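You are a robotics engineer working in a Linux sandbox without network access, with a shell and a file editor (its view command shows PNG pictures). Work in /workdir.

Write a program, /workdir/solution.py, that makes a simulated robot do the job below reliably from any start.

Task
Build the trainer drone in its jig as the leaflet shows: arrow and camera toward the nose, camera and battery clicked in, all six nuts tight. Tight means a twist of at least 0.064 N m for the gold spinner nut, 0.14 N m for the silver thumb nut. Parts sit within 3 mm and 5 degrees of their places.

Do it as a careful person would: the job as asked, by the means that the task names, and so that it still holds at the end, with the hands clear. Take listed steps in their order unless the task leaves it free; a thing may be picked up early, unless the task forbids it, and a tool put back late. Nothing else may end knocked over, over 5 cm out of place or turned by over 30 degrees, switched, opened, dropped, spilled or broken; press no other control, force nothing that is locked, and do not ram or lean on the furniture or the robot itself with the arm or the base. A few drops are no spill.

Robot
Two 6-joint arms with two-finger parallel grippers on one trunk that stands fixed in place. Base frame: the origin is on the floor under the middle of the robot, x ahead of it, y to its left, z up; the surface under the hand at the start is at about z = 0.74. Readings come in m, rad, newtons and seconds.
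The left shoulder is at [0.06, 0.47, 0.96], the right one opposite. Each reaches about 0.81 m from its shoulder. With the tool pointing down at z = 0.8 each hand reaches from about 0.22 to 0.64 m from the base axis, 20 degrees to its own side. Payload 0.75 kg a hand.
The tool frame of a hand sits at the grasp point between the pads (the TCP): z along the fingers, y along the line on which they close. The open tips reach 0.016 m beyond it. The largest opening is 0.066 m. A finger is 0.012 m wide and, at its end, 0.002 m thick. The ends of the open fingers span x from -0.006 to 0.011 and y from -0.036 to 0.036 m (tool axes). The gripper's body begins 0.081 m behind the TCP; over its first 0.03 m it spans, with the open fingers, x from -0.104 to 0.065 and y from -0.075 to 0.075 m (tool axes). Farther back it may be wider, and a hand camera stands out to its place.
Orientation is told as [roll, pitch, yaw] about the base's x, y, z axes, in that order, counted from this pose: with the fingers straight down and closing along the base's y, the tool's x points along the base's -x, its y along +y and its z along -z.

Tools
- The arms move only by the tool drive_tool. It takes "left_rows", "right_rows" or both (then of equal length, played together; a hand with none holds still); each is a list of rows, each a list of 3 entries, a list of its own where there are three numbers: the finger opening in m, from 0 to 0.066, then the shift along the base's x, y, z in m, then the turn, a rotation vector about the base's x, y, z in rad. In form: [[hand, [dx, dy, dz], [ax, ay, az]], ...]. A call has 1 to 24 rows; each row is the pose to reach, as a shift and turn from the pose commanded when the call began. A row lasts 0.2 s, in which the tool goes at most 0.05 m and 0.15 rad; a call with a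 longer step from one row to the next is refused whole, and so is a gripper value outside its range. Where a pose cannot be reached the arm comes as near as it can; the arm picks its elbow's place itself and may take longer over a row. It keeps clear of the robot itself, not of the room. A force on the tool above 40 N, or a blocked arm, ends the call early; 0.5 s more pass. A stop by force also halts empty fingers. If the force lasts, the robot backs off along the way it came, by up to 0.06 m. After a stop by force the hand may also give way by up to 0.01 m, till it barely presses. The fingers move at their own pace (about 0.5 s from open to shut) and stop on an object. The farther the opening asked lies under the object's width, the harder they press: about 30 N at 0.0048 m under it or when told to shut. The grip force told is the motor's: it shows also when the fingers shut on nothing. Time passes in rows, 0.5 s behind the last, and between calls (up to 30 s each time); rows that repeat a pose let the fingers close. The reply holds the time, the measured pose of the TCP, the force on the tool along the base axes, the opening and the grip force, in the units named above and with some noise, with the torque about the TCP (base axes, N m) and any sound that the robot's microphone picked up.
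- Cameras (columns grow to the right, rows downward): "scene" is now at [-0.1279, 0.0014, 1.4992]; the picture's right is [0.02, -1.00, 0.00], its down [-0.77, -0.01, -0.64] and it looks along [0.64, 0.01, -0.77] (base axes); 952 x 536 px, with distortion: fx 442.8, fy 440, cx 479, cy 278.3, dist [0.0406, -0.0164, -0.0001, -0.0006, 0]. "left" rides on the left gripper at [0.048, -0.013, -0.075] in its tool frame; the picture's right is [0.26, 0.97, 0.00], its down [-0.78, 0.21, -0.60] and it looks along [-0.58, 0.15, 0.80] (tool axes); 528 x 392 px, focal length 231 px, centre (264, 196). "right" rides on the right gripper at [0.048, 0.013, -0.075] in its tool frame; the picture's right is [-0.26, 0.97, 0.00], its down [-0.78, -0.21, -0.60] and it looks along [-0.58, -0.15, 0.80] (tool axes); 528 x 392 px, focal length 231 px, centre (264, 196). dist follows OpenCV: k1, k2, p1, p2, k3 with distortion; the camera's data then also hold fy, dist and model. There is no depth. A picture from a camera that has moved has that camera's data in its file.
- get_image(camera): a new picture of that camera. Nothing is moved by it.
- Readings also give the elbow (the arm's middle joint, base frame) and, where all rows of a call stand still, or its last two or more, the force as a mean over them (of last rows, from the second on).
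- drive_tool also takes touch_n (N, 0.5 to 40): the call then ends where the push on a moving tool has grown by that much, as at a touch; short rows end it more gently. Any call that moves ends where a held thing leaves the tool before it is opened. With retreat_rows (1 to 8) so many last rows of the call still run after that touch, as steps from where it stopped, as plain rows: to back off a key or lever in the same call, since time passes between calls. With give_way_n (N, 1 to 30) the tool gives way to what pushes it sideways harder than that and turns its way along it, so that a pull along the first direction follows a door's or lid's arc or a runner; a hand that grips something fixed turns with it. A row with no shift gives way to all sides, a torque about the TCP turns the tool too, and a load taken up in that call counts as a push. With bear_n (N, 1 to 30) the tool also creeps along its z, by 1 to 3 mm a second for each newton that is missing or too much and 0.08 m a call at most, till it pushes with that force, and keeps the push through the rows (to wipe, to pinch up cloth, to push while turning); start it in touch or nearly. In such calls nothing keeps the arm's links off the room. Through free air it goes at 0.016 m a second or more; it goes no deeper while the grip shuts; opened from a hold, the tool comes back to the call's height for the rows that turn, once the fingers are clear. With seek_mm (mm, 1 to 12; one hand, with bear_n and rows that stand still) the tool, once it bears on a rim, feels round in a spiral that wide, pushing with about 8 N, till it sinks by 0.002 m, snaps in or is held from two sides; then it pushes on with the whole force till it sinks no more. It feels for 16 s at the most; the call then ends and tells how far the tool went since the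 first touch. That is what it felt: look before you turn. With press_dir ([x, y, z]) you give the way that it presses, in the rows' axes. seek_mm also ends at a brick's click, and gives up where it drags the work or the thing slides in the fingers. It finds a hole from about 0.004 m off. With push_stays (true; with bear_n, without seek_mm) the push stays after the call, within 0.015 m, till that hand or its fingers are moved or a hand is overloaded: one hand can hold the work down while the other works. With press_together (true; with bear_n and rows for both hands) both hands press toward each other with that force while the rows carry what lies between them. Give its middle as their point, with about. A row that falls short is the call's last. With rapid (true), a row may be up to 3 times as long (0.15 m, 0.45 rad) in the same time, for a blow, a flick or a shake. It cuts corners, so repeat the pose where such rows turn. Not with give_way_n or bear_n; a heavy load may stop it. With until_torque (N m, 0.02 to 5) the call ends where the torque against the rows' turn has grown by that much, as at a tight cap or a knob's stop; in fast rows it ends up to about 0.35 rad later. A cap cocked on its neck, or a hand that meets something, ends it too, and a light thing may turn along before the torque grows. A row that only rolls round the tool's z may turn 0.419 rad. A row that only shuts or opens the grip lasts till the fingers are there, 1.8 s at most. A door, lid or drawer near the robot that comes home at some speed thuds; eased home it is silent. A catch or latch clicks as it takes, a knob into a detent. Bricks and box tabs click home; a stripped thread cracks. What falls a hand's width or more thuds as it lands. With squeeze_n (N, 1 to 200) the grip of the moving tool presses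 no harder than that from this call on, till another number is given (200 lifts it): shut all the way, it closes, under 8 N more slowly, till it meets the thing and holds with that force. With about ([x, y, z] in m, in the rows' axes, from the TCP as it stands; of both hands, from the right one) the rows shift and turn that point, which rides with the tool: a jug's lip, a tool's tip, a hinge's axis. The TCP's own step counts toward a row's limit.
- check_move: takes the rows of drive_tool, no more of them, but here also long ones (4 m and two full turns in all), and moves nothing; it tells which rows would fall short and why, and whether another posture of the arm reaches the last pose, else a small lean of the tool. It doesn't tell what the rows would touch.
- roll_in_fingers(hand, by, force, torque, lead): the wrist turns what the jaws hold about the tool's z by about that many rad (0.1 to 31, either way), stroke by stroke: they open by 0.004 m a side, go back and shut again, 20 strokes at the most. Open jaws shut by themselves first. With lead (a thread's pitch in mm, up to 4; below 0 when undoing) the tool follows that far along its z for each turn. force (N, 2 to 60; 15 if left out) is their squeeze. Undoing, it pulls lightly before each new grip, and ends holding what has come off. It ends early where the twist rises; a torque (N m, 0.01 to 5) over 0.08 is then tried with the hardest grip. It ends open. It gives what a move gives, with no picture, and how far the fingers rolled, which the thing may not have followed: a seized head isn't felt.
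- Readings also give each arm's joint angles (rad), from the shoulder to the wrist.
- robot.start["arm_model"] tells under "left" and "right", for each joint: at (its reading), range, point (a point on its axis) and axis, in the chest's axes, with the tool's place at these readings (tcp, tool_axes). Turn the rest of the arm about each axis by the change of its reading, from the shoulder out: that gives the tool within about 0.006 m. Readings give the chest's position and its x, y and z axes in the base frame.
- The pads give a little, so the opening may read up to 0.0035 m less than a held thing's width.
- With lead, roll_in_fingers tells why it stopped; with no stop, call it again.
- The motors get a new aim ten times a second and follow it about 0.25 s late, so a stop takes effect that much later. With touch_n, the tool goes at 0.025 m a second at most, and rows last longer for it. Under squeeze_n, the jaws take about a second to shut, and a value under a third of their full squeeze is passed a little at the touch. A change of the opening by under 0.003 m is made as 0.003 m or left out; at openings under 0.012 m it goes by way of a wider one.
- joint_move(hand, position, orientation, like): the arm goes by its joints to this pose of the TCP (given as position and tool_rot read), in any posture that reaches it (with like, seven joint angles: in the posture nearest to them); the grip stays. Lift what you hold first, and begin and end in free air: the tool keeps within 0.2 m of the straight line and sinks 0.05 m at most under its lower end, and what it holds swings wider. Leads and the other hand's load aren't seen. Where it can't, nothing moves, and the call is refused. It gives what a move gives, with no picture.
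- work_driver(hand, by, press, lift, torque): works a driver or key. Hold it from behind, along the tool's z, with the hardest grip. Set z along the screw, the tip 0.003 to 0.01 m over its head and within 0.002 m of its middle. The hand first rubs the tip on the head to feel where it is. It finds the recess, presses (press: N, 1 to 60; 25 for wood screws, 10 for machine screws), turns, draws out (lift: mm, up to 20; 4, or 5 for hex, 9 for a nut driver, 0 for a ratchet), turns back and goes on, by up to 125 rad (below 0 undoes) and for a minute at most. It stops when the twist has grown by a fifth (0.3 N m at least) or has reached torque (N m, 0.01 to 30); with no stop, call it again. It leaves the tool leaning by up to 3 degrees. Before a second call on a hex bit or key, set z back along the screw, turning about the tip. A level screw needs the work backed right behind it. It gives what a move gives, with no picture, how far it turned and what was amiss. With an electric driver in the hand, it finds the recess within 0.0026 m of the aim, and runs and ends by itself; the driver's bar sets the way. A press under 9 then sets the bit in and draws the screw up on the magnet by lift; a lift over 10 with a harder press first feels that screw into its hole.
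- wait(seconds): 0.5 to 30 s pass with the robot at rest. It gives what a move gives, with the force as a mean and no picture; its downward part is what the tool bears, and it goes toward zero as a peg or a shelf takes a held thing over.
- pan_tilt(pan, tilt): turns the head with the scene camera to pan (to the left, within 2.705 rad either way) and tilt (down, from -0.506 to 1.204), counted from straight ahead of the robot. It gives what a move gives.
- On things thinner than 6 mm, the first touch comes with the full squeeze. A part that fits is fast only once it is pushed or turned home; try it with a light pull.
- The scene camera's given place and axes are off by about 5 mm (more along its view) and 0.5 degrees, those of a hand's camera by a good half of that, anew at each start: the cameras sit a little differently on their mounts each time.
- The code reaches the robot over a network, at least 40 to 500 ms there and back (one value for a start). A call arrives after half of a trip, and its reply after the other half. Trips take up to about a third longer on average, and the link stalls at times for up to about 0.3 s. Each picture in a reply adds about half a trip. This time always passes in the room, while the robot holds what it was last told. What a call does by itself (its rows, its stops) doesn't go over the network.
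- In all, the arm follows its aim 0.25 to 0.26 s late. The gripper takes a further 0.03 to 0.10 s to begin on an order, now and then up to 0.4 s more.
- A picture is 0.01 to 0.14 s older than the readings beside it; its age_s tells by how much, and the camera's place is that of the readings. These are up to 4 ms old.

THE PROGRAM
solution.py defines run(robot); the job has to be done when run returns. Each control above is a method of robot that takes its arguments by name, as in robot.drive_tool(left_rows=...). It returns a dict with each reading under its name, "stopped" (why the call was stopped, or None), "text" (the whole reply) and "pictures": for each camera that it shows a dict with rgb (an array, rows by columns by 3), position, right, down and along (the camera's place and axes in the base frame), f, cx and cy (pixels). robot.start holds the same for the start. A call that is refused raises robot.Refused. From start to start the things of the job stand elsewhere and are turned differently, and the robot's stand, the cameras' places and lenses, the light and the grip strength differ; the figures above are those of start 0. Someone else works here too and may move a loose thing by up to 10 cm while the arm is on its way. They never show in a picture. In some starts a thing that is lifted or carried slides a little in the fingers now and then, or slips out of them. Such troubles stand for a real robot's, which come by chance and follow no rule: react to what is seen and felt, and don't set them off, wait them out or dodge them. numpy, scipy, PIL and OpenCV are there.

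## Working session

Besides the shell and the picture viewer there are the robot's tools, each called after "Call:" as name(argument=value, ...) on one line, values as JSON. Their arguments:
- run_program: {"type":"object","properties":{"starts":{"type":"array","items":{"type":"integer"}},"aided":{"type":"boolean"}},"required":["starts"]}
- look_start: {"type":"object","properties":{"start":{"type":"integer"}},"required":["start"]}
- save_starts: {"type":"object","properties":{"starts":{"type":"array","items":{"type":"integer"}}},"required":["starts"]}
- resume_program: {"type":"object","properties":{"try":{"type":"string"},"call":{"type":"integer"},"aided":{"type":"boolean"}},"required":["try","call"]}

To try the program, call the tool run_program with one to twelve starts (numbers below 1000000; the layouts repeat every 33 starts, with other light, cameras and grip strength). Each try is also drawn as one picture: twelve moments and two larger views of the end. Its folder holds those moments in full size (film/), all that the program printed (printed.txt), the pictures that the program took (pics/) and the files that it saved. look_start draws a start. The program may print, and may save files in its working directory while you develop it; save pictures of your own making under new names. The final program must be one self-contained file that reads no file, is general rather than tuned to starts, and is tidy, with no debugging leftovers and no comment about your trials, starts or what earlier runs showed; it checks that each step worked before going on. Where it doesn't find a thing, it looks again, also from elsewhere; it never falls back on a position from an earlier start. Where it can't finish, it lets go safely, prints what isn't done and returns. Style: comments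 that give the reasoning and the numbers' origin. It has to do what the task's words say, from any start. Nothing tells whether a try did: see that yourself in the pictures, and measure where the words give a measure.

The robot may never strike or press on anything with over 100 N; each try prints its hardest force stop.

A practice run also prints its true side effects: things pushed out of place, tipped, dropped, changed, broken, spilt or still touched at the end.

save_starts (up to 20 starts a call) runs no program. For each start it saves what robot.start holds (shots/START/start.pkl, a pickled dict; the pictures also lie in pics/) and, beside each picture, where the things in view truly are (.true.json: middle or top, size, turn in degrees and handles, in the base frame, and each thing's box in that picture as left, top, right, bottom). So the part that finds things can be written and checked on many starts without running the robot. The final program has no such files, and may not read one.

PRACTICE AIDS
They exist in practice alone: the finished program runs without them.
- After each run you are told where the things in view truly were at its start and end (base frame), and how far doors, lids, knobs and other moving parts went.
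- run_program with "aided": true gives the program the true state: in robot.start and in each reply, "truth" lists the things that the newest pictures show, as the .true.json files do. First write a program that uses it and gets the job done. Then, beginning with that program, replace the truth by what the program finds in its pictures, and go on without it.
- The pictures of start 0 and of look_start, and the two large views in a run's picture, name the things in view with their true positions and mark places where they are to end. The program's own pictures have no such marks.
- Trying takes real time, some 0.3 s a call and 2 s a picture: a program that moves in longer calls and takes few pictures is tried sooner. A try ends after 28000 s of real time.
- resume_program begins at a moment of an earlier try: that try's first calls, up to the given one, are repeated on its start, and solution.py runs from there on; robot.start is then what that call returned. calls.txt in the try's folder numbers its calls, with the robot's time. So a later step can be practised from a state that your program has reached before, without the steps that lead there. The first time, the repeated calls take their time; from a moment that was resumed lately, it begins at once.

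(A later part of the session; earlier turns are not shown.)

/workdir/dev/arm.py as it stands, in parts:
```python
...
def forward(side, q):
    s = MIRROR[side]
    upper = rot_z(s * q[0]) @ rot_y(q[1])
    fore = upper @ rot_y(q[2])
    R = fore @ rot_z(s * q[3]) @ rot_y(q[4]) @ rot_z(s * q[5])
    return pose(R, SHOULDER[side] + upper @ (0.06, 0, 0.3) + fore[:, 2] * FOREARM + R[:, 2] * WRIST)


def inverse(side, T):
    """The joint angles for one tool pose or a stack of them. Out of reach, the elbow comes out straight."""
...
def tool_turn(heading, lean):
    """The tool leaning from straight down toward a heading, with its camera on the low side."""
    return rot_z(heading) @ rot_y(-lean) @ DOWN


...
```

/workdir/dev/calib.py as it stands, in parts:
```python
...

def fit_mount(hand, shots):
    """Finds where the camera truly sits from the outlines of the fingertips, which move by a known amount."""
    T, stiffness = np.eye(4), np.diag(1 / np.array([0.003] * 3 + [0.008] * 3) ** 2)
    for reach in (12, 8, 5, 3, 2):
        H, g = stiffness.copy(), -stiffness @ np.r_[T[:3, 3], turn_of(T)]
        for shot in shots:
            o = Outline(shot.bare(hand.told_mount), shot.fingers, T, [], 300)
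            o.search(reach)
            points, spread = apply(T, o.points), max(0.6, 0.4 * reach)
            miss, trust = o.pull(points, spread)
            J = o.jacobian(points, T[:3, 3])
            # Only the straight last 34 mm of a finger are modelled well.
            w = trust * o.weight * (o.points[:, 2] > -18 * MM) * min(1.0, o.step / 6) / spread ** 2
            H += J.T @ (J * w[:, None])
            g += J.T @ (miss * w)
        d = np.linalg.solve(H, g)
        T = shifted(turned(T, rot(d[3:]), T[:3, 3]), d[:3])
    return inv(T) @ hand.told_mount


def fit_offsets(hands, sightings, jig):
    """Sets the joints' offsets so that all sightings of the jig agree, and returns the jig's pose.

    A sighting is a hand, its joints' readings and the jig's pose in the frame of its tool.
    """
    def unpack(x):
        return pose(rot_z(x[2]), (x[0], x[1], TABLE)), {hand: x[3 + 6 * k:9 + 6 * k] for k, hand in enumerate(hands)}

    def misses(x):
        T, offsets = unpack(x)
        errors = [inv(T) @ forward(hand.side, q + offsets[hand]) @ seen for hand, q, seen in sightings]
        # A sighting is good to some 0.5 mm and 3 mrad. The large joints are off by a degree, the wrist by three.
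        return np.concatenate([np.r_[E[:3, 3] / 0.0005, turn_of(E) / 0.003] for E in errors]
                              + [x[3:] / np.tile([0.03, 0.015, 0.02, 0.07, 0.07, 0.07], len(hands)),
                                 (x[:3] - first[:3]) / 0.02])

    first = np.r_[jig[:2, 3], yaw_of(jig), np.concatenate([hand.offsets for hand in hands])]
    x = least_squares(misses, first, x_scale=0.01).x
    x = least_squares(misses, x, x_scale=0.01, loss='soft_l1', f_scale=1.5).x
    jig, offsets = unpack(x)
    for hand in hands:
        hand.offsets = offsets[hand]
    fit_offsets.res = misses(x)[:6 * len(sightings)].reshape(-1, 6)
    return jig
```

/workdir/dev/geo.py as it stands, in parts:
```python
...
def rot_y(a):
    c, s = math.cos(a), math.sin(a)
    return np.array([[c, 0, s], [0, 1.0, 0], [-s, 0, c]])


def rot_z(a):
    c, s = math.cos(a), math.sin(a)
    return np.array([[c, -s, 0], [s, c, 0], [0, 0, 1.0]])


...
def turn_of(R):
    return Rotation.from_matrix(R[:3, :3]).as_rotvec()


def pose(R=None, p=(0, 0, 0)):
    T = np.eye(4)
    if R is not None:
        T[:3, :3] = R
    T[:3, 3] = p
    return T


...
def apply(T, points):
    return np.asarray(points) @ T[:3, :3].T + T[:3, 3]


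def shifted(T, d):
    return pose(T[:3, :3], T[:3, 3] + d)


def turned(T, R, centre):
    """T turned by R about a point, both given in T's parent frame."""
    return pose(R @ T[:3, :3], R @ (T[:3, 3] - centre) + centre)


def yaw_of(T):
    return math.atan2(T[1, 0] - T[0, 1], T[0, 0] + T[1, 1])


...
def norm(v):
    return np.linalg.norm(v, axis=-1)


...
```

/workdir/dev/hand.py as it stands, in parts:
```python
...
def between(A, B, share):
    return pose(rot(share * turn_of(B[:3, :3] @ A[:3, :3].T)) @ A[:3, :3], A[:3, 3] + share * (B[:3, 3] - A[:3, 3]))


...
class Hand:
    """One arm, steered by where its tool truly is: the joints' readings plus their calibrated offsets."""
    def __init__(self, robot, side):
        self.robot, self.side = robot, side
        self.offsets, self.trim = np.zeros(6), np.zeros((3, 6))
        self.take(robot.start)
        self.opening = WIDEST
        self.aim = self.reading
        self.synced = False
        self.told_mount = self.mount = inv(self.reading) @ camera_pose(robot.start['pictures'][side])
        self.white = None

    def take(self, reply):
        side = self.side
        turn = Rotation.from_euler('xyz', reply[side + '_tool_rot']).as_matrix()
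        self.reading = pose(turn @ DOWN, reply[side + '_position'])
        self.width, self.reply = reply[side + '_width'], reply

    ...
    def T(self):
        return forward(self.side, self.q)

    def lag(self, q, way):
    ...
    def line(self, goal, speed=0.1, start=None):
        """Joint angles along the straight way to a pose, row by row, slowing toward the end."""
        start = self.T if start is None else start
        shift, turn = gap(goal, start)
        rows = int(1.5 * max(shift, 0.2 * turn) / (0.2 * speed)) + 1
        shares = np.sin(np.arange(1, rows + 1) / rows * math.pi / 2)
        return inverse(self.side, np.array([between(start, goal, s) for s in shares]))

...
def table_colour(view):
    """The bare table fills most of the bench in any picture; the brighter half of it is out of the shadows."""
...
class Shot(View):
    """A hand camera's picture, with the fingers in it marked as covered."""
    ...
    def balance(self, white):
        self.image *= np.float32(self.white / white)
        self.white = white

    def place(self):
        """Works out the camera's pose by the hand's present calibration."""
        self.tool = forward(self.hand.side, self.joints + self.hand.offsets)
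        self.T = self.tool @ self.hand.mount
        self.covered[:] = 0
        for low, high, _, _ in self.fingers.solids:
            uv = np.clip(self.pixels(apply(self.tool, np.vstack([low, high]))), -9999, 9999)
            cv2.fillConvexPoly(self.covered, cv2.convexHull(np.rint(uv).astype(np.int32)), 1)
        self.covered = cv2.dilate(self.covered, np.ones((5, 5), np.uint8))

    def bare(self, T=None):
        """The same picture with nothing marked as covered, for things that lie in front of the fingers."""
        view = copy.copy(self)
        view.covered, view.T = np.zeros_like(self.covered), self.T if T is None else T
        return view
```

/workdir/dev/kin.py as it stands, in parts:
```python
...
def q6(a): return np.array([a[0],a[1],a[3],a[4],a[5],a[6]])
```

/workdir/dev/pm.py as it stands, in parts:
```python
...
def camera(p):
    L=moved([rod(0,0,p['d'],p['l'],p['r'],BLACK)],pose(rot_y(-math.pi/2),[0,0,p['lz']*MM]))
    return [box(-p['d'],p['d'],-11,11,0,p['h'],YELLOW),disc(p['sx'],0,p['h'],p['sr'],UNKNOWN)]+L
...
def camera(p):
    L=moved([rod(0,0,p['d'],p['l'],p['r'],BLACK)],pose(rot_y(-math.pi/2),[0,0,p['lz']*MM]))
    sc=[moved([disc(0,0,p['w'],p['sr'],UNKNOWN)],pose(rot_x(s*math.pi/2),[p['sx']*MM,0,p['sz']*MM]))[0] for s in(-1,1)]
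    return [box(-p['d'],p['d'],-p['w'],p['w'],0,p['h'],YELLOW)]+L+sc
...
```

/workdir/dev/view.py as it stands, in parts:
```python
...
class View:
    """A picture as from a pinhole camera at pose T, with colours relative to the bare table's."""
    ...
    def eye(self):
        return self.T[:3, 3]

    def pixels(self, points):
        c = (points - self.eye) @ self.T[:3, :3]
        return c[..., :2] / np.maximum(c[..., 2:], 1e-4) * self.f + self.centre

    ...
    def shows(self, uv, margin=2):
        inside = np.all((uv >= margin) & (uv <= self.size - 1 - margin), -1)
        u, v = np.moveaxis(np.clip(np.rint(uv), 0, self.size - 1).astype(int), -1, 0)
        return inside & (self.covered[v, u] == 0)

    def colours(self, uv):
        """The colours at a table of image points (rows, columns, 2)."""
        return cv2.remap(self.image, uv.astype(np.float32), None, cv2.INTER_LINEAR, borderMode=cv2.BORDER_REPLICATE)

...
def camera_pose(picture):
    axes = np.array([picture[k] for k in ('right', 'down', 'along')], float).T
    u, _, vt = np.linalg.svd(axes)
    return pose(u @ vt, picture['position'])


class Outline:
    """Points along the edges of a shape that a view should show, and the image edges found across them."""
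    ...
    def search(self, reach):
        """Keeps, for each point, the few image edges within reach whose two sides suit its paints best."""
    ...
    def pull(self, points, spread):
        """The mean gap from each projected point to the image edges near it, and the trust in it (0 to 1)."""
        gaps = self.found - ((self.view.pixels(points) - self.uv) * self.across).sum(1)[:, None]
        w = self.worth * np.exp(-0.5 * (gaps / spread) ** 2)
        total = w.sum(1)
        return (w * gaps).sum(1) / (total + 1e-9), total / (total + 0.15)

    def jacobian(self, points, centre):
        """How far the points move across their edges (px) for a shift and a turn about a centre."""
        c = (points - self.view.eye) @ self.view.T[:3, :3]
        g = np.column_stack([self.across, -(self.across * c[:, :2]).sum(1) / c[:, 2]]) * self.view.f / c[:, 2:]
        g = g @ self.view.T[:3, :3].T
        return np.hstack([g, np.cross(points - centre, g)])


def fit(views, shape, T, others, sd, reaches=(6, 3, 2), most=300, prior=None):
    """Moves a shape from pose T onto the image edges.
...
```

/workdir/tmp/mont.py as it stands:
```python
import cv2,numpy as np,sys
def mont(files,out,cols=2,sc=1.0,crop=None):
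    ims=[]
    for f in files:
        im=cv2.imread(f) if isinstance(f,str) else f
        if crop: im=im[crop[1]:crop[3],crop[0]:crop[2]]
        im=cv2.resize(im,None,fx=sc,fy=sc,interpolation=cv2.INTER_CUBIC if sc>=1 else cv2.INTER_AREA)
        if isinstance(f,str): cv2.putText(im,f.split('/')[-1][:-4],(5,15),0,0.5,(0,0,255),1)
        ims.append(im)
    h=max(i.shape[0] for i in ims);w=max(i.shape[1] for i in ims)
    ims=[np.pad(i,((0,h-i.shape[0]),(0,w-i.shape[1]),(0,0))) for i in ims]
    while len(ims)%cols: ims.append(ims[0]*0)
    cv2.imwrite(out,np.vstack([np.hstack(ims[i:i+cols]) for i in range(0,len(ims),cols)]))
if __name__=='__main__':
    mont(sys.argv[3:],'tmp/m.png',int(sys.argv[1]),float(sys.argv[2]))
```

```bash
cd /workdir; cat > tmp/t19.py <<'E'
import sys;sys.path.insert(0,'dev')
from dbg import *;from calib import *
import kin
class FH:
    def __init__(s,side,off,mount,told,white): s.side,s.offsets,s.mount,s.told_mount,s.white=side,np.array(off),mount,told,white;s.width=.066
def data6():
    LL=pickle.load(open('runs/006_start0/log.pkl','rb'));X={'left':[0.0241,-0.0012,0.0058,-0.0581,0.0011,0.017],'right':[-0.0209,-0.0005,-0.0026,0.0372,0.045,0.0048]}
    out=[];prev={};way={};H={};sh={'left':[],'right':[]}
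    for l in LL:
        h=l[0]
        if l[1]=='jm': q=kin.q6(l[4][h+'_joint angles']);way[h]=np.sign(q-prev.get(h,q));prev[h]=q
        if l[1]=='pic jig':
            if h not in H: m=inv(pose(l[3][1],l[3][0]))@camera_pose(l[2]);H[h]=FH(h,X[h],m,m,np.array([152,152,154.]))
            s=Shot(H[h],l[2]);s.way=way[h];sh[h].append(s)
    return H,sh,pose(None,[.5007,-.0513,.74])
def data9(r):
    D=pickle.load(open(glob.glob(f'runs/{r}*/d.pkl')[0],'rb'));H={h:FH(h,*D['cal'][h][:4]) for h in D['cal']};sh={'left':[],'right':[]};prev={}
    for h,p,w,tag in D['shots']:
        H[h].width=w;s=Shot(H[h],p);s.way=np.sign(s.joints-prev.get(h,inverse(h,pose(tool_turn(0.3*MIRROR[h],0),SHOULDER[h]+[0.22,0.0,0.03]))));prev[h]=s.joints;sh[h].append(s)
    return H,sh,D['jig']
def grav(q):
    a=q[1];b=q[1]+q[2];R=rot_y(b)@rot_z(q[3])@rot_y(q[4]);z=R[:,2];fa=rot_y(b)[:,2];ax=(rot_y(b)@rot_z(q[3]))[:,1]
    t=np.cross(z,-UP)
    return np.array([0,0.3*np.sin(a+.197)+0.22*np.sin(b)+0.06*t[1],0.22*np.sin(b)+0.06*t[1],t@fa,t@ax,0])
def analyse(H,sh,jig):
  S=[]
  for h in H:
    H[h].mount=fit_mount(H[h],sh[h][:10])
    for s in sh[h]:
        s.place();T,m,n=fit([s],JIG.shape,jig,[],[.02]*3+[.08]*3,(10,6,3,2,2),600)
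        if m>0.58 and n>1100: S.append((h,s.joints,H[h].mount@inv(s.T)@T,s.way))
  print(len(S))
  for mode in('','w','g','s','m','wg','wgm','wgmb'):
    def res(x):
        Tj=pose(rot_z(x[2]),[x[0],x[1],.74]);r=[]
        for h,q,seen,way in S:
            y=x[3:39] if h=='left' else x[39:75];dq=y[:6].copy()
            if 'w' in mode: dq+=y[6:12]*way
            if 'g' in mode: dq+=y[12:18]*grav(q)
            if 's' in mode: dq+=y[18:24]*(q-[.6,.6,1.2,0,1,0])
            F=forward(h,q+dq)
            if 'm' in mode: F=F@pose(rot(y[27:30]),y[24:27]/3)
            if 'b' in mode: F=shifted(turned(F,rot(y[33:36]),SHOULDER[h]),y[30:33]/3)
            E=inv(Tj)@F@seen;r+=list(E[:3,3]*1e3/.4)+list(turn_of(E)*1e3/2.5)
        return np.r_[r,x[3:]/np.tile([.05]*6+[.01]*30,2),x[2]/.004]
    s=least_squares(res,np.r_[jig[:2,3],0,np.zeros(72)],x_scale=.01);r=s.fun[:6*len(S)].reshape(-1,6)
    print('==',mode,'rms',(r.std(0)*[.4,.4,.4,2.5,2.5,2.5]).round(2),s.x[:3])
    for y in(s.x[3:39],s.x[39:75]): print('   ',[v.tolist() for v in (y*1e3).round(1).reshape(6,6) if abs(v).max()>0])
if __name__=='__main__':
    analyse(*data6());analyse(*data9('009'))
E
python3 tmp/t19.py
```

```text
44
==  rms [ 1.61  2.01  1.09  4.79 10.1   2.99] [ 0.5026 -0.0493 -0.0141]
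    [[19.4, -5.9, 12.2, -57.0, -2.3, 39.7]]
    [[-21.6, -25.5, 19.5, 38.6, 35.2, -21.6]]
== w rms [1.42 1.71 1.02 5.1  8.92 4.71] [ 0.5028 -0.049  -0.0147]
    [[18.9, -6.1, 12.7, -57.2, -2.5, 39.0], [0.0, -0.0, -0.6, 0.4, -1.0, 0.2]]
    [[-20.9, -19.5, 7.4, 39.0, 44.1, -20.1], [2.2, -0.2, -0.2, -3.0, -2.6, -4.0]]
== g rms [1.18 1.73 0.79 5.24 9.35 3.02] [ 0.5002 -0.0515 -0.0167]
    [[24.3, -12.5, 12.0, -57.4, -3.9, 41.8], [-0.0, 15.0, -2.4, -1.5, 6.9, 0.0]]
    [[-21.9, -42.9, 21.9, 42.2, 37.6, -20.3], [0.0, 27.2, 12.9, 31.4, 18.0, 0.0]]
== s rms [1.12 1.53 0.88 4.55 7.75 4.63] [ 0.5003 -0.0519 -0.0168]
    [[25.2, -5.0, 9.8, -57.7, -1.3, 42.2], [-2.0, -0.9, -5.3, 0.2, -10.1, -0.7]]
    [[-24.9, -27.3, 16.9, 40.7, 49.1, -19.5], [21.8, 12.2, 4.1, -15.8, -5.3, -2.9]]
== m rms [0.38 0.52 0.4  2.3  3.13 1.22] [ 0.5003 -0.051  -0.009 ]
    [[22.8, -2.3, 8.5, -56.5, 0.1, 45.1], [0.5, -4.1, -3.1, -2.4, -3.8, -1.8]]
    [[-20.2, -0.8, -0.8, 37.4, 43.6, -22.7], [10.0, -4.7, -26.9, -13.7, -3.1, -0.9]]
== wg rms [1.11 1.59 0.77 4.91 8.49 4.58] [ 0.5006 -0.0512 -0.0169]
    [[23.7, -13.4, 10.6, -57.4, -3.4, 41.2], [0.1, -0.2, -0.5, 0.4, -1.1, 0.2], [-0.0, 17.2, 1.8, -0.6, 6.4, -0.0]]
    [[-21.8, -43.0, 16.3, 42.2, 41.9, -20.0], [1.6, -0.6, -0.1, -0.1, -1.1, -4.2], [0.0, 34.9, 10.5, 28.2, 15.9, 0.0]]
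== wgm rms [0.36 0.46 0.39 2.25 2.92 1.17] [ 0.5008 -0.0511 -0.0094]
    [[22.4, -4.9, 8.0, -56.8, -1.6, 44.6], [-0.1, -0.2, -0.5, -0.3, -0.7, -0.4], [-0.0, 7.5, -3.9, -2.1, 6.6, -0.0], [0.2, -3.8, -3.2, -2.2, -3.6, -1.8]]
    [[-20.6, -0.8, -1.9, 37.1, 44.5, -22.6], [-0.1, -0.3, -0.1, -0.2, -0.4, -0.6], [-0.0, 2.4, -5.8, 0.3, 2.4, -0.0], [10.0, -4.9, -26.5, -13.7, -3.2, -0.9]]
== wgmb rms [0.32 0.35 0.33 1.94 2.33 1.19] [ 0.5014 -0.0489 -0.0031]
    [[17.6, 2.4, 8.6, -53.3, -3.4, 47.4], [-0.1, -0.1, -0.0, -0.1, -0.0, -0.2], [0.0, 4.6, -4.6, 0.7, 7.9, 0.0], [0.2, -3.0, -0.8, 0.5, -3.8, -1.9], [-7.2, -0.0, 5.2, 1.9, -9.3, -0.7]]
    [[-15.5, 9.4, -1.9, 37.0, 42.0, -24.4], [-0.1, -0.3, -0.2, -0.1, -0.3, -0.5], [-0.0, -1.5, -3.6, 5.2, 4.3, 0.0], [10.3, -5.0, -23.1, -13.9, -3.4, -1.0], [7.2, 0.0, 7.5, 4.5, -4.4, -0.6]]
18
==  rms [0.66 0.86 0.58 5.3  3.82 2.93] [0.4539 0.1066 0.0151]
    [[-29.9, 2.1, -1.6, 34.0, 41.3, 42.7]]
    [[-11.8, -3.1, 0.5, 69.2, -21.3, 19.8]]
== w rms [0.56 0.69 0.47 4.9  3.69 2.97] [0.4542 0.1057 0.0142]
    [[-29.4, 3.5, -3.3, 34.7, 40.4, 42.0], [-2.2, 0.7, 0.2, -1.0, 0.5, -2.1]]
    [[-12.8, -4.8, 3.1, 69.1, -22.0, 19.6], [-0.1, 0.5, -0.2, 0.1, 0.1, -0.3]]
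== g rms [0.49 0.7  0.56 4.62 2.89 3.04] [0.4535 0.1067 0.0143]
    [[-29.9, -2.4, 3.4, 34.8, 38.5, 40.7], [0.0, 4.3, 4.7, -17.5, -8.6, -0.0]]
    [[-10.9, -8.5, 0.8, 68.7, -22.8, 21.2], [-0.0, 9.4, 7.7, -4.4, 0.5, 0.0]]
== s rms [0.57 0.64 0.52 4.32 3.44 2.98] [0.4534 0.1056 0.013 ]
    [[-26.1, -0.8, 4.4, 34.5, 35.9, 40.9], [-10.8, -2.9, -3.5, 4.3, 0.6, -0.5]]
    [[-10.0, -9.0, 11.2, 68.8, -27.5, 21.5], [-4.8, -3.8, -7.3, 1.4, -4.8, 0.6]]
== m rms [0.44 0.41 0.5  1.92 1.87 2.34] [0.4543 0.1061 0.0142]
    [[-28.6, -1.0, 2.3, 34.0, 39.2, 40.8], [-0.2, 4.3, 3.3, 2.9, -6.0, -1.6]]
    [[-14.2, -3.5, 1.9, 70.3, -21.5, 17.3], [1.9, 0.5, -0.1, -4.0, -4.2, 0.7]]
== wg rms [0.45 0.58 0.49 4.2  3.   3.28] [0.4538 0.1064 0.0135]
    [[-30.0, -0.9, 4.5, 35.7, 37.1, 38.8], [-0.6, 0.3, -0.4, 1.4, -0.3, 1.9], [-0.0, 0.2, 3.2, -20.0, -11.2, 0.0]]
    [[-11.3, -5.3, 1.3, 68.2, -22.6, 21.9], [-0.0, 0.6, 0.0, -1.1, 0.1, -0.3], [0.0, 2.3, 4.6, -8.4, 1.0, 0.0]]
== wgm rms [0.36 0.37 0.42 2.02 1.78 2.27] [0.4535 0.1056 0.0126]
    [[-27.2, -1.7, 3.2, 34.4, 38.3, 40.0], [-0.6, 0.3, -0.1, 0.4, -0.1, 0.0], [-0.0, 1.2, 0.3, -8.0, -4.2, -0.0], [1.2, 4.0, 2.6, 3.0, -4.4, -1.6]]
    [[-13.7, -10.8, 7.9, 69.9, -22.8, 19.2], [0.0, -0.0, -0.8, 0.4, 0.6, 0.2], [-0.0, 2.9, 2.4, 1.1, 1.9, 0.0], [2.9, 1.3, 3.2, -3.5, -4.1, 0.8]]
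== wgmb rms [0.24 0.31 0.43 1.89 1.39 2.12] [0.4526 0.102  0.005 ]
    [[-13.6, -3.1, 1.9, 33.9, 37.0, 44.5], [-0.6, -0.1, -0.6, 0.2, -0.7, -0.3], [0.0, -1.8, 1.5, -3.3, -3.1, 0.0], [1.2, 2.2, 6.3, 0.9, -6.5, -1.8], [11.0, 6.4, 6.9, 3.0, 4.8, 0.5]]
    [[-17.3, -7.6, 6.8, 70.5, -21.9, 22.1], [0.0, 0.3, -0.5, 0.2, 0.8, -0.3], [-0.0, 1.2, 1.8, -0.1, 2.0, 0.0], [2.2, 1.9, 1.9, -2.8, -2.4, 0.9], [-11.0, -6.4, -6.0, 2.5, -3.8, -0.7]]
```

```bash
cd /workdir; python3 - <<'E'
s=open('dev/calib.py').read()
a=s.index('def fit_mount');b=s.index('def fit_offsets')
s=s[:a]+'''def fit_mount(hand, shots):
    """Finds where the camera truly sits from the outlines of the fingertips, which move by a known amount."""
    views, outlines = [shot.bare(hand.told_mount) for shot in shots], []
    for view in views:
        o = Outline(view, view.fingers, np.eye(4), [], 100)
        # Only the straight last 34 mm of a finger are modelled well.
        o.weight = o.weight * (o.points[:, 2] > -18 * MM)
        o.search(24)
        outlines.append(o)
    steps = np.arange(-8, 8.1) * MM
    shifts = np.stack(np.meshgrid(steps, steps, steps), -1).reshape(-1, 3)
    score = -0.5 * (norm(shifts) / 0.003) ** 2
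    for o in outlines:
        k = o.weight > 0
        moves = shifts @ o.jacobian(o.points[k], 0)[:, :3].T
        score += (o.worth[k] * np.exp(-0.5 * ((o.found[k] - moves[..., None]) / 2) ** 2)).max(2).sum(1)
    T, stiffness = pose(None, shifts[score.argmax()]), np.diag(1 / np.array([0.003] * 3 + [0.006] * 3) ** 2)
    for reach in (5, 4, 3, 2, 2):
        H, g = stiffness.copy(), -stiffness @ np.r_[T[:3, 3], turn_of(T)]
        for view in views:
            o = Outline(view, view.fingers, T, [], 300)
            o.search(reach)
            points, spread = apply(T, o.points), 0.4 * reach
            miss, trust = o.pull(points, spread)
            J = o.jacobian(points, T[:3, 3])
            w = trust * o.weight * (o.points[:, 2] > -18 * MM) * min(1.0, o.step / 6) / spread ** 2
            H += J.T @ (J * w[:, None])
            g += J.T @ (miss * w)
        d = np.linalg.solve(H, g)
        T = shifted(turned(T, rot(d[3:]), T[:3, 3]), d[:3])
    return inv(T) @ hand.told_mount


'''+s[b:]
open('dev/calib.py','w').write(s)
E
cat > tmp/t20.py <<'E'
from t19 import *
f=lambda h,m:np.r_[inv(m@inv(h.told_mount))[:3,3],turn_of(inv(m@inv(h.told_mount)))]*1e3
np.set_printoptions(precision=1)
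for H,sh,jig in(data6(),data9('009')):
    for h in H:
        for k in range(3): print(h,f(H[h],fit_mount(H[h],sh[h][k:12:3])))
R={'left':[],'right':[]}
for s in range(33):
    st=pickle.load(open(f'shots/{s}/start.pkl','rb'))
    class Rb: start=st
    for h in R:
        H=Hand(Rb,h);sh=Shot(H,st['pictures'][h]);sh.balance(sh.table);R[h].append(f(H,fit_mount(H,[sh])))
for h in R: r=np.array(R[h]);print(h,r.mean(0),r.std(0),abs(r).max(0))
E
python3 tmp/t20.py
```

```text
Traceback (most recent call last):
  File "/workdir/tmp/t20.py", line 6, in <module>
    for k in range(3): print(h,f(H[h],fit_mount(H[h],sh[h][k:12:3])))
                                      ~~~~~~~~~^^^^^^^^^^^^^^^^^^^^
  File "/workdir/dev/calib.py", line 21, in fit_mount
    moves = shifts @ o.jacobian(o.points[k], 0)[:, :3].T
                     ~~~~~~~~~~^^^^^^^^^^^^^^^^
  File "/workdir/dev/view.py", line 126, in jacobian
    g = np.column_stack([self.across, -(self.across * c[:, :2]).sum(1) / c[:, 2]]) * self.view.f / c[:, 2:]
                                        ~~~~~~~~~~~~^~~~~~~~~~
ValueError: operands could not be broadcast together with shapes (142,2) (23,2) 
```

```bash
cd /workdir; sed -i 's/o.jacobian(o.points\[k\], 0)\[:, :3\].T/o.jacobian(o.points, 0)[k, :3].T/' dev/calib.py; python3 tmp/t20.py
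```

```text
left [ 0.2  2.4 -0.3  2.1  2.3 -2.5]
left [ 0.1  2.4 -0.3  2.1  1.8 -2.3]
left [ 0.2  2.4 -0.3  3.8  2.9 -1.1]
right [-2.9  2.7  0.8 -5.9 -2.6 -3.3]
right [-2.9  2.7  0.8 -6.7 -1.1 -3.6]
right [-2.9  2.7  0.7 -5.5 -1.  -2.3]
left [ 0.6  1.9  0.2  3.8 -6.1  4.4]
left [ 0.6  1.9  0.1  2.7 -6.2  4.3]
left [ 0.5  1.9  0.4  1.9 -6.   4. ]
right [ 1.7 -1.9  1.  -3.5  1.4 -3.8]
right [ 1.7 -1.8  0.9 -4.6  1.4 -4.4]
right [ 1.7 -1.8  1.  -2.1  2.2 -3.6]
left [ 0.4 -0.3  0.2  1.1 -2.5  1.9] [1.8 1.5 2.6 1.7 2.1 3.5] [4.7 3.9 6.1 4.  7.5 9.8]
right [-0.  -0.1  0.3 -0.9 -2.9 -2.3] [2.3 1.8 3.  2.1 1.7 2.8] [4.  4.2 6.9 6.7 6.  6.3]
```

```bash
cd /workdir; sed -i "s/for mode in('','w','g','s','m','wg','wgm','wgmb'):/for mode in('','m','b','mb','ml','gmb'):/; s/            F=forward(h,q+dq)/            F=forward(h,q+dq)\n            if 'l' in mode: qq=q+dq;U=rot_z(MIRROR[h]*qq[0])@rot_y(qq[1]);F=shifted(F,U@y[6:9]\/3+U@rot_y(qq[2])@y[9:12]\/3+y[30:33]\/3)/" tmp/t19.py; python3 tmp/t19.py
```

```text
44
==  rms [1.35 0.92 0.61 3.71 5.6  2.02] [ 0.5    -0.0503 -0.0071]
    [[22.8, 5.3, -1.5, -57.4, 3.7, 36.0]]
    [[-17.7, 4.6, -8.1, 37.8, 45.4, 6.0]]
== m rms [0.38 0.52 0.4  2.33 3.15 1.22] [ 0.5002 -0.051  -0.009 ]
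    [[22.9, -2.2, 8.5, -56.5, 0.1, 32.9], [-2.5, 0.8, 6.5, 2.2, -4.8, -1.3]]
    [[-20.1, -0.6, -0.9, 37.3, 43.6, 5.6], [-1.2, 2.0, 3.0, -5.0, -4.3, 0.2]]
== b rms [1.16 0.76 0.61 3.44 5.38 1.74] [ 0.5004 -0.0496 -0.0018]
    [[20.1, 26.3, 1.1, -55.6, 1.3, 39.6], [-4.5, 0.2, -6.2, -16.2, -19.3, -0.8]]
    [[-15.1, 12.5, -6.1, 33.9, 46.3, 3.6], [4.5, -0.2, -5.9, 12.1, -5.7, -0.6]]
== mb rms [0.34 0.39 0.37 2.1  2.58 1.06] [ 0.5008 -0.0491 -0.0029]
    [[18.3, 4.7, 8.7, -53.3, -0.7, 36.1], [-2.9, 1.7, 5.5, 4.9, -4.3, -1.4], [-6.8, -0.9, -0.2, 0.6, -10.8, -0.7]]
    [[-15.5, 0.8, -0.8, 37.4, 43.4, 3.8], [-1.1, 1.7, 3.0, -5.4, -4.4, 0.2], [6.8, 0.9, 1.2, 0.2, -0.9, -0.6]]
== ml rms [0.37 0.37 0.4  2.1  2.97 1.18] [ 0.499  -0.0483 -0.0025]
    [[14.0, -1.1, 6.5, -57.4, 0.9, 31.3], [-0.9, -3.7, -2.7, 4.9, -3.7, -5.6], [-2.2, 1.0, 1.6, 3.0, -4.7, -1.3], [-5.9, -6.5, 0.8, 0.0, -0.0, -0.0]]
    [[-15.9, -0.4, -0.7, 37.3, 43.7, 3.6], [-0.4, 0.0, -1.8, 0.9, 0.0, -3.3], [-0.9, 1.8, 0.6, -5.2, -4.4, 0.1], [5.9, 6.5, -0.2, 0.0, 0.0, 0.0]]
== gmb rms [0.3  0.35 0.36 1.99 2.35 1.21] [ 0.5013 -0.049  -0.0031]
    [[17.7, 2.6, 8.6, -53.4, -3.1, 35.3], [-0.0, 3.5, -5.0, 0.3, 7.9, -0.0], [-2.8, 1.9, 8.7, 5.1, -4.7, -1.4], [-7.4, -0.1, 4.7, 2.1, -9.2, -0.7]]
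    [[-15.4, 10.1, -0.9, 37.3, 42.0, 4.0], [-0.0, -2.8, -4.9, 4.9, 4.3, 0.0], [-1.0, 1.7, 6.3, -5.4, -4.4, 0.2], [7.4, 0.1, 6.3, 4.6, -5.2, -0.6]]
18
==  rms [0.64 0.79 0.56 5.24 3.63 2.96] [0.4539 0.1066 0.0155]
    [[-29.8, 2.3, -1.4, 34.1, 41.1, 42.7]]
    [[-11.9, -3.0, 0.3, 69.2, -21.2, 19.8]]
== m rms [0.44 0.41 0.5  1.92 1.86 2.34] [0.4543 0.1061 0.0142]
    [[-28.6, -1.0, 2.3, 34.0, 39.2, 40.6], [-0.2, 4.4, 3.5, 3.6, -5.1, -1.6]]
    [[-14.2, -3.5, 1.9, 70.3, -21.5, 17.7], [1.9, 0.5, -0.1, -3.6, -4.5, 0.7]]
== b rms [0.58 0.64 0.52 3.13 2.43 2.13] [0.4532 0.1026 0.0059]
    [[-13.3, 15.5, -2.2, 35.0, 39.6, 46.7], [13.1, 10.5, -5.8, -10.9, -11.2, 0.5]]
    [[-16.1, 11.5, -3.6, 68.5, -22.3, 23.1], [-13.1, -10.5, -2.9, 11.3, -6.4, -0.6]]
== mb rms [0.34 0.37 0.49 1.78 1.47 2.15] [0.4532 0.1026 0.0056]
    [[-14.0, -1.9, 2.3, 33.7, 38.2, 44.5], [0.1, 2.4, 5.8, 1.3, -5.6, -1.8], [12.3, 7.2, 4.0, 0.3, 2.6, 0.6]]
    [[-17.8, -1.1, 1.0, 71.2, -21.9, 21.3], [1.9, 1.4, 1.7, -2.9, -3.6, 0.9], [-12.3, -7.2, 0.1, 0.9, -3.2, -0.7]]
== ml rms [0.33 0.37 0.42 1.84 1.46 2.14] [0.4513 0.1007 0.0037]
    [[-12.8, -1.3, 4.2, 34.5, 37.7, 44.2], [0.4, -0.1, 3.0, -1.1, -0.1, -0.1], [0.3, 2.5, 8.0, 1.9, -5.5, -1.8], [8.2, 4.4, 2.1, -0.0, 0.0, 0.0]]
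    [[-20.8, -5.6, 4.6, 70.1, -23.5, 20.7], [-1.0, 3.7, -2.7, -0.6, 3.7, -7.9], [2.7, 2.0, -1.0, -2.5, -4.2, 0.8], [-8.2, -4.4, -2.2, 0.0, 0.0, 0.0]]
== gmb rms [0.33 0.38 0.48 1.8  1.46 2.17] [0.4531 0.1025 0.0056]
    [[-13.9, -2.6, 1.7, 33.5, 38.2, 44.5], [-0.0, -0.1, 2.8, -1.7, -0.7, 0.0], [0.1, 2.5, 5.2, 1.3, -5.4, -1.8], [12.3, 6.9, 3.3, 0.7, 3.1, 0.6]]
    [[-17.8, -4.4, 1.3, 70.6, -22.3, 21.3], [-0.0, 3.3, 4.1, -0.5, 0.8, 0.0], [1.9, 1.4, 2.2, -2.7, -3.4, 0.9], [-12.3, -6.9, -0.3, 0.9, -2.4, -0.7]]
```

```bash
cd /workdir; python3 - <<'E'
s=open('dev/hand.py').read()
s=s.replace("""        self.offsets, self.trim = np.zeros(6), np.zeros((3, 6))
""","""        self.calibrate(np.zeros(15))
        self.trim = np.zeros((3, 6))
""")
s=s.replace("""    def take(self, reply):""","""    def calibrate(self, errors):
        \"\"\"errors: the joints' offsets, a shift of the shoulder, and a shift and a turn of the tool on its wrist.\"\"\"
        self.errors, self.offsets = errors, errors[:6]
        self.base, self.tip = pose(None, errors[6:9]), pose(rot(errors[12:]), errors[9:12])

    def tool_at(self, q):
        return self.base @ forward(self.side, q) @ self.tip

    def joints_for(self, T):
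        return inverse(self.side, inv(self.base) @ T @ inv(self.tip))

    def take(self, reply):""")
s=s.replace("        return forward(self.side, self.q)\n","        return self.tool_at(self.q)\n")
s=s.replace("return inverse(self.side, np.array([between(start, goal, s) for s in shares]))","return self.joints_for(np.array([between(start, goal, s) for s in shares]))")
s=s.replace("self.tool = forward(self.hand.side, self.joints + self.hand.offsets)","self.tool = self.hand.tool_at(self.joints + self.hand.offsets)")
open('dev/hand.py','w').write(s)
s=open('dev/calib.py').read()
a=s.index('def fit_offsets')
s=s[:a]+'''# How large the errors of an arm may be: the large joints are off by a degree, the wrist's by three.
ARM_ERRORS = np.array([0.025, 0.012, 0.015, 0.06, 0.06, 0.06] + [0.003] * 3 + [0.0015] * 3 + [0.005] * 3)


def fit_arms(hands, sightings, guess):
    """Calibrates the arms so that all sightings of the jig agree, and returns the jig's pose.

    A sighting is a hand, its joints' readings and the jig's pose in the frame of its camera.
    guess is where the scene camera saw the jig.
    """
    def misses(x):
        for hand, errors in zip(hands, x[3:].reshape(-1, 15)):
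            hand.calibrate(errors.copy())
        back = inv(pose(rot_z(x[2]), (x[0], x[1], TABLE)))
        E = np.array([back @ hand.tool_at(q + hand.offsets) @ hand.mount @ seen for hand, q, seen in sightings])
        # A sighting is good to some 0.5 mm and 3 mrad, the scene camera to 8 mm and 6 mrad.
        return np.r_[E[:, :3, 3].ravel() / 0.0005, Rotation.from_matrix(E[:, :3, :3]).as_rotvec().ravel() / 0.003,
                     x[3:] / np.tile(ARM_ERRORS, len(hands)), (x[:3] - first[:3]) / (0.008, 0.008, 0.006)]

    first = np.r_[guess[:2, 3], yaw_of(guess), np.concatenate([hand.errors for hand in hands])]
    x = least_squares(misses, first, x_scale=0.01, max_nfev=8).x
    x = least_squares(misses, x, x_scale=0.01, max_nfev=8, loss='soft_l1', f_scale=2.0).x
    fit_arms.res = misses(x)[:6 * len(sightings)].reshape(2, -1, 3)
    return pose(rot_z(x[2]), (x[0], x[1], TABLE))
'''
open('dev/calib.py','w').write(s)
E
cat > tmp/sv.py <<'E'
import sys;sys.path.insert(0,'dev')
from dbg import *;from calib import *
import json,time
def load(d):
    D=pickle.load(open(d+'/d.pkl','rb'));s=int(d.split('start')[-1])%33
    class Rb: start=pickle.load(open(f'shots/{s}/start.pkl','rb'))
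    H={h:Hand(Rb,h) for h in D['cal']};S=[]
    for h in H:
        off,H[h].mount,H[h].told_mount,H[h].white=D['cal'][h][:4];H[h].calibrate(np.r_[off,np.zeros(15-len(off))])
    for h,p,w,tag in D['shots']: H[h].width=w;S.append(Shot(H[h],p));S[-1].tag=tag
    v=View(D['scene'],1.0);v=View(D['scene'],table_colour(v))
    return D,H,S,v
def mosaic(S,res=0.0012):
    g=np.stack([*np.meshgrid(np.arange(.72,-.72,-res),np.arange(.88,.15,-res))[::-1]],-1);g=np.dstack([g,np.full(g.shape[:2],.745)])
    im=np.zeros(g.shape,np.float32);best=np.full(g.shape[:2],9.)
    for v in S:
        uv=v.pixels(g);d=norm(g-v.eye);d=d*d/(v.eye[2]-.74);k=v.shows(uv)&(d<best);im[k]=v.colours(uv)[k];best[k]=d[k]
    return np.clip(im[...,::-1]*165,0,255).astype(np.uint8).copy(),best
if __name__=='__main__':
    D,H,S,v=load(glob.glob('runs/009*')[0]);cv2.imwrite('tmp/m.png',mosaic(S)[0])
E
python3 tmp/sv.py
```

```text
(no output)
```

View /workdir/tmp/m.png

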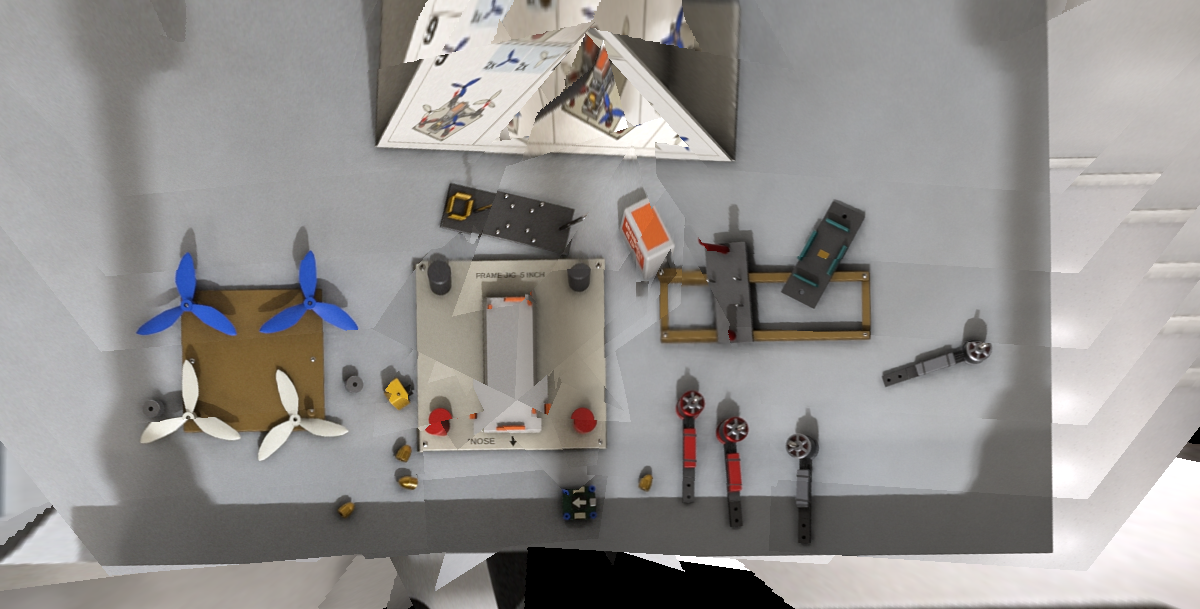

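```bash
cd /workdir; ls; ls dev tmp runs; wc -l dev/*.py
```

```text
dev
pics
runs
shots
solution.py
start0
tmp
dev:
__pycache__
arm.py
calib.py
dbg.py
ex.py
find.py
geo.py
hand.py
kin.py
paints.py
parts.py
pm.py
shape.py
view.py
x1.py

runs:
003_start0
004_start0
005_start0
006_start0
007_start0
007_start1
008_start0
009_start1

tmp:
a.png
b.png
cal6.py
g0.png
g1.png
g2.png
jig.pkl
jigs.pkl
m.png
m2.png
mont.py
p.png
r7
sv.py
t1.py
t10.py
t11.py
t12.py
t13.py
t14.py
t15.py
t16.py
t17.py
t18.py
t19.py
t2.py
t20.py
t3.py
t4.py
t5.py
t6.py
t7.py
t8.py
t9.py
tab.py
   54 dev/arm.py
   63 dev/calib.py
   62 dev/dbg.py
   45 dev/ex.py
  110 dev/find.py
   77 dev/geo.py
  206 dev/hand.py
   28 dev/kin.py
   59 dev/paints.py
  144 dev/parts.py
   79 dev/pm.py
   89 dev/shape.py
  162 dev/view.py
   60 dev/x1.py
 1238 total
```

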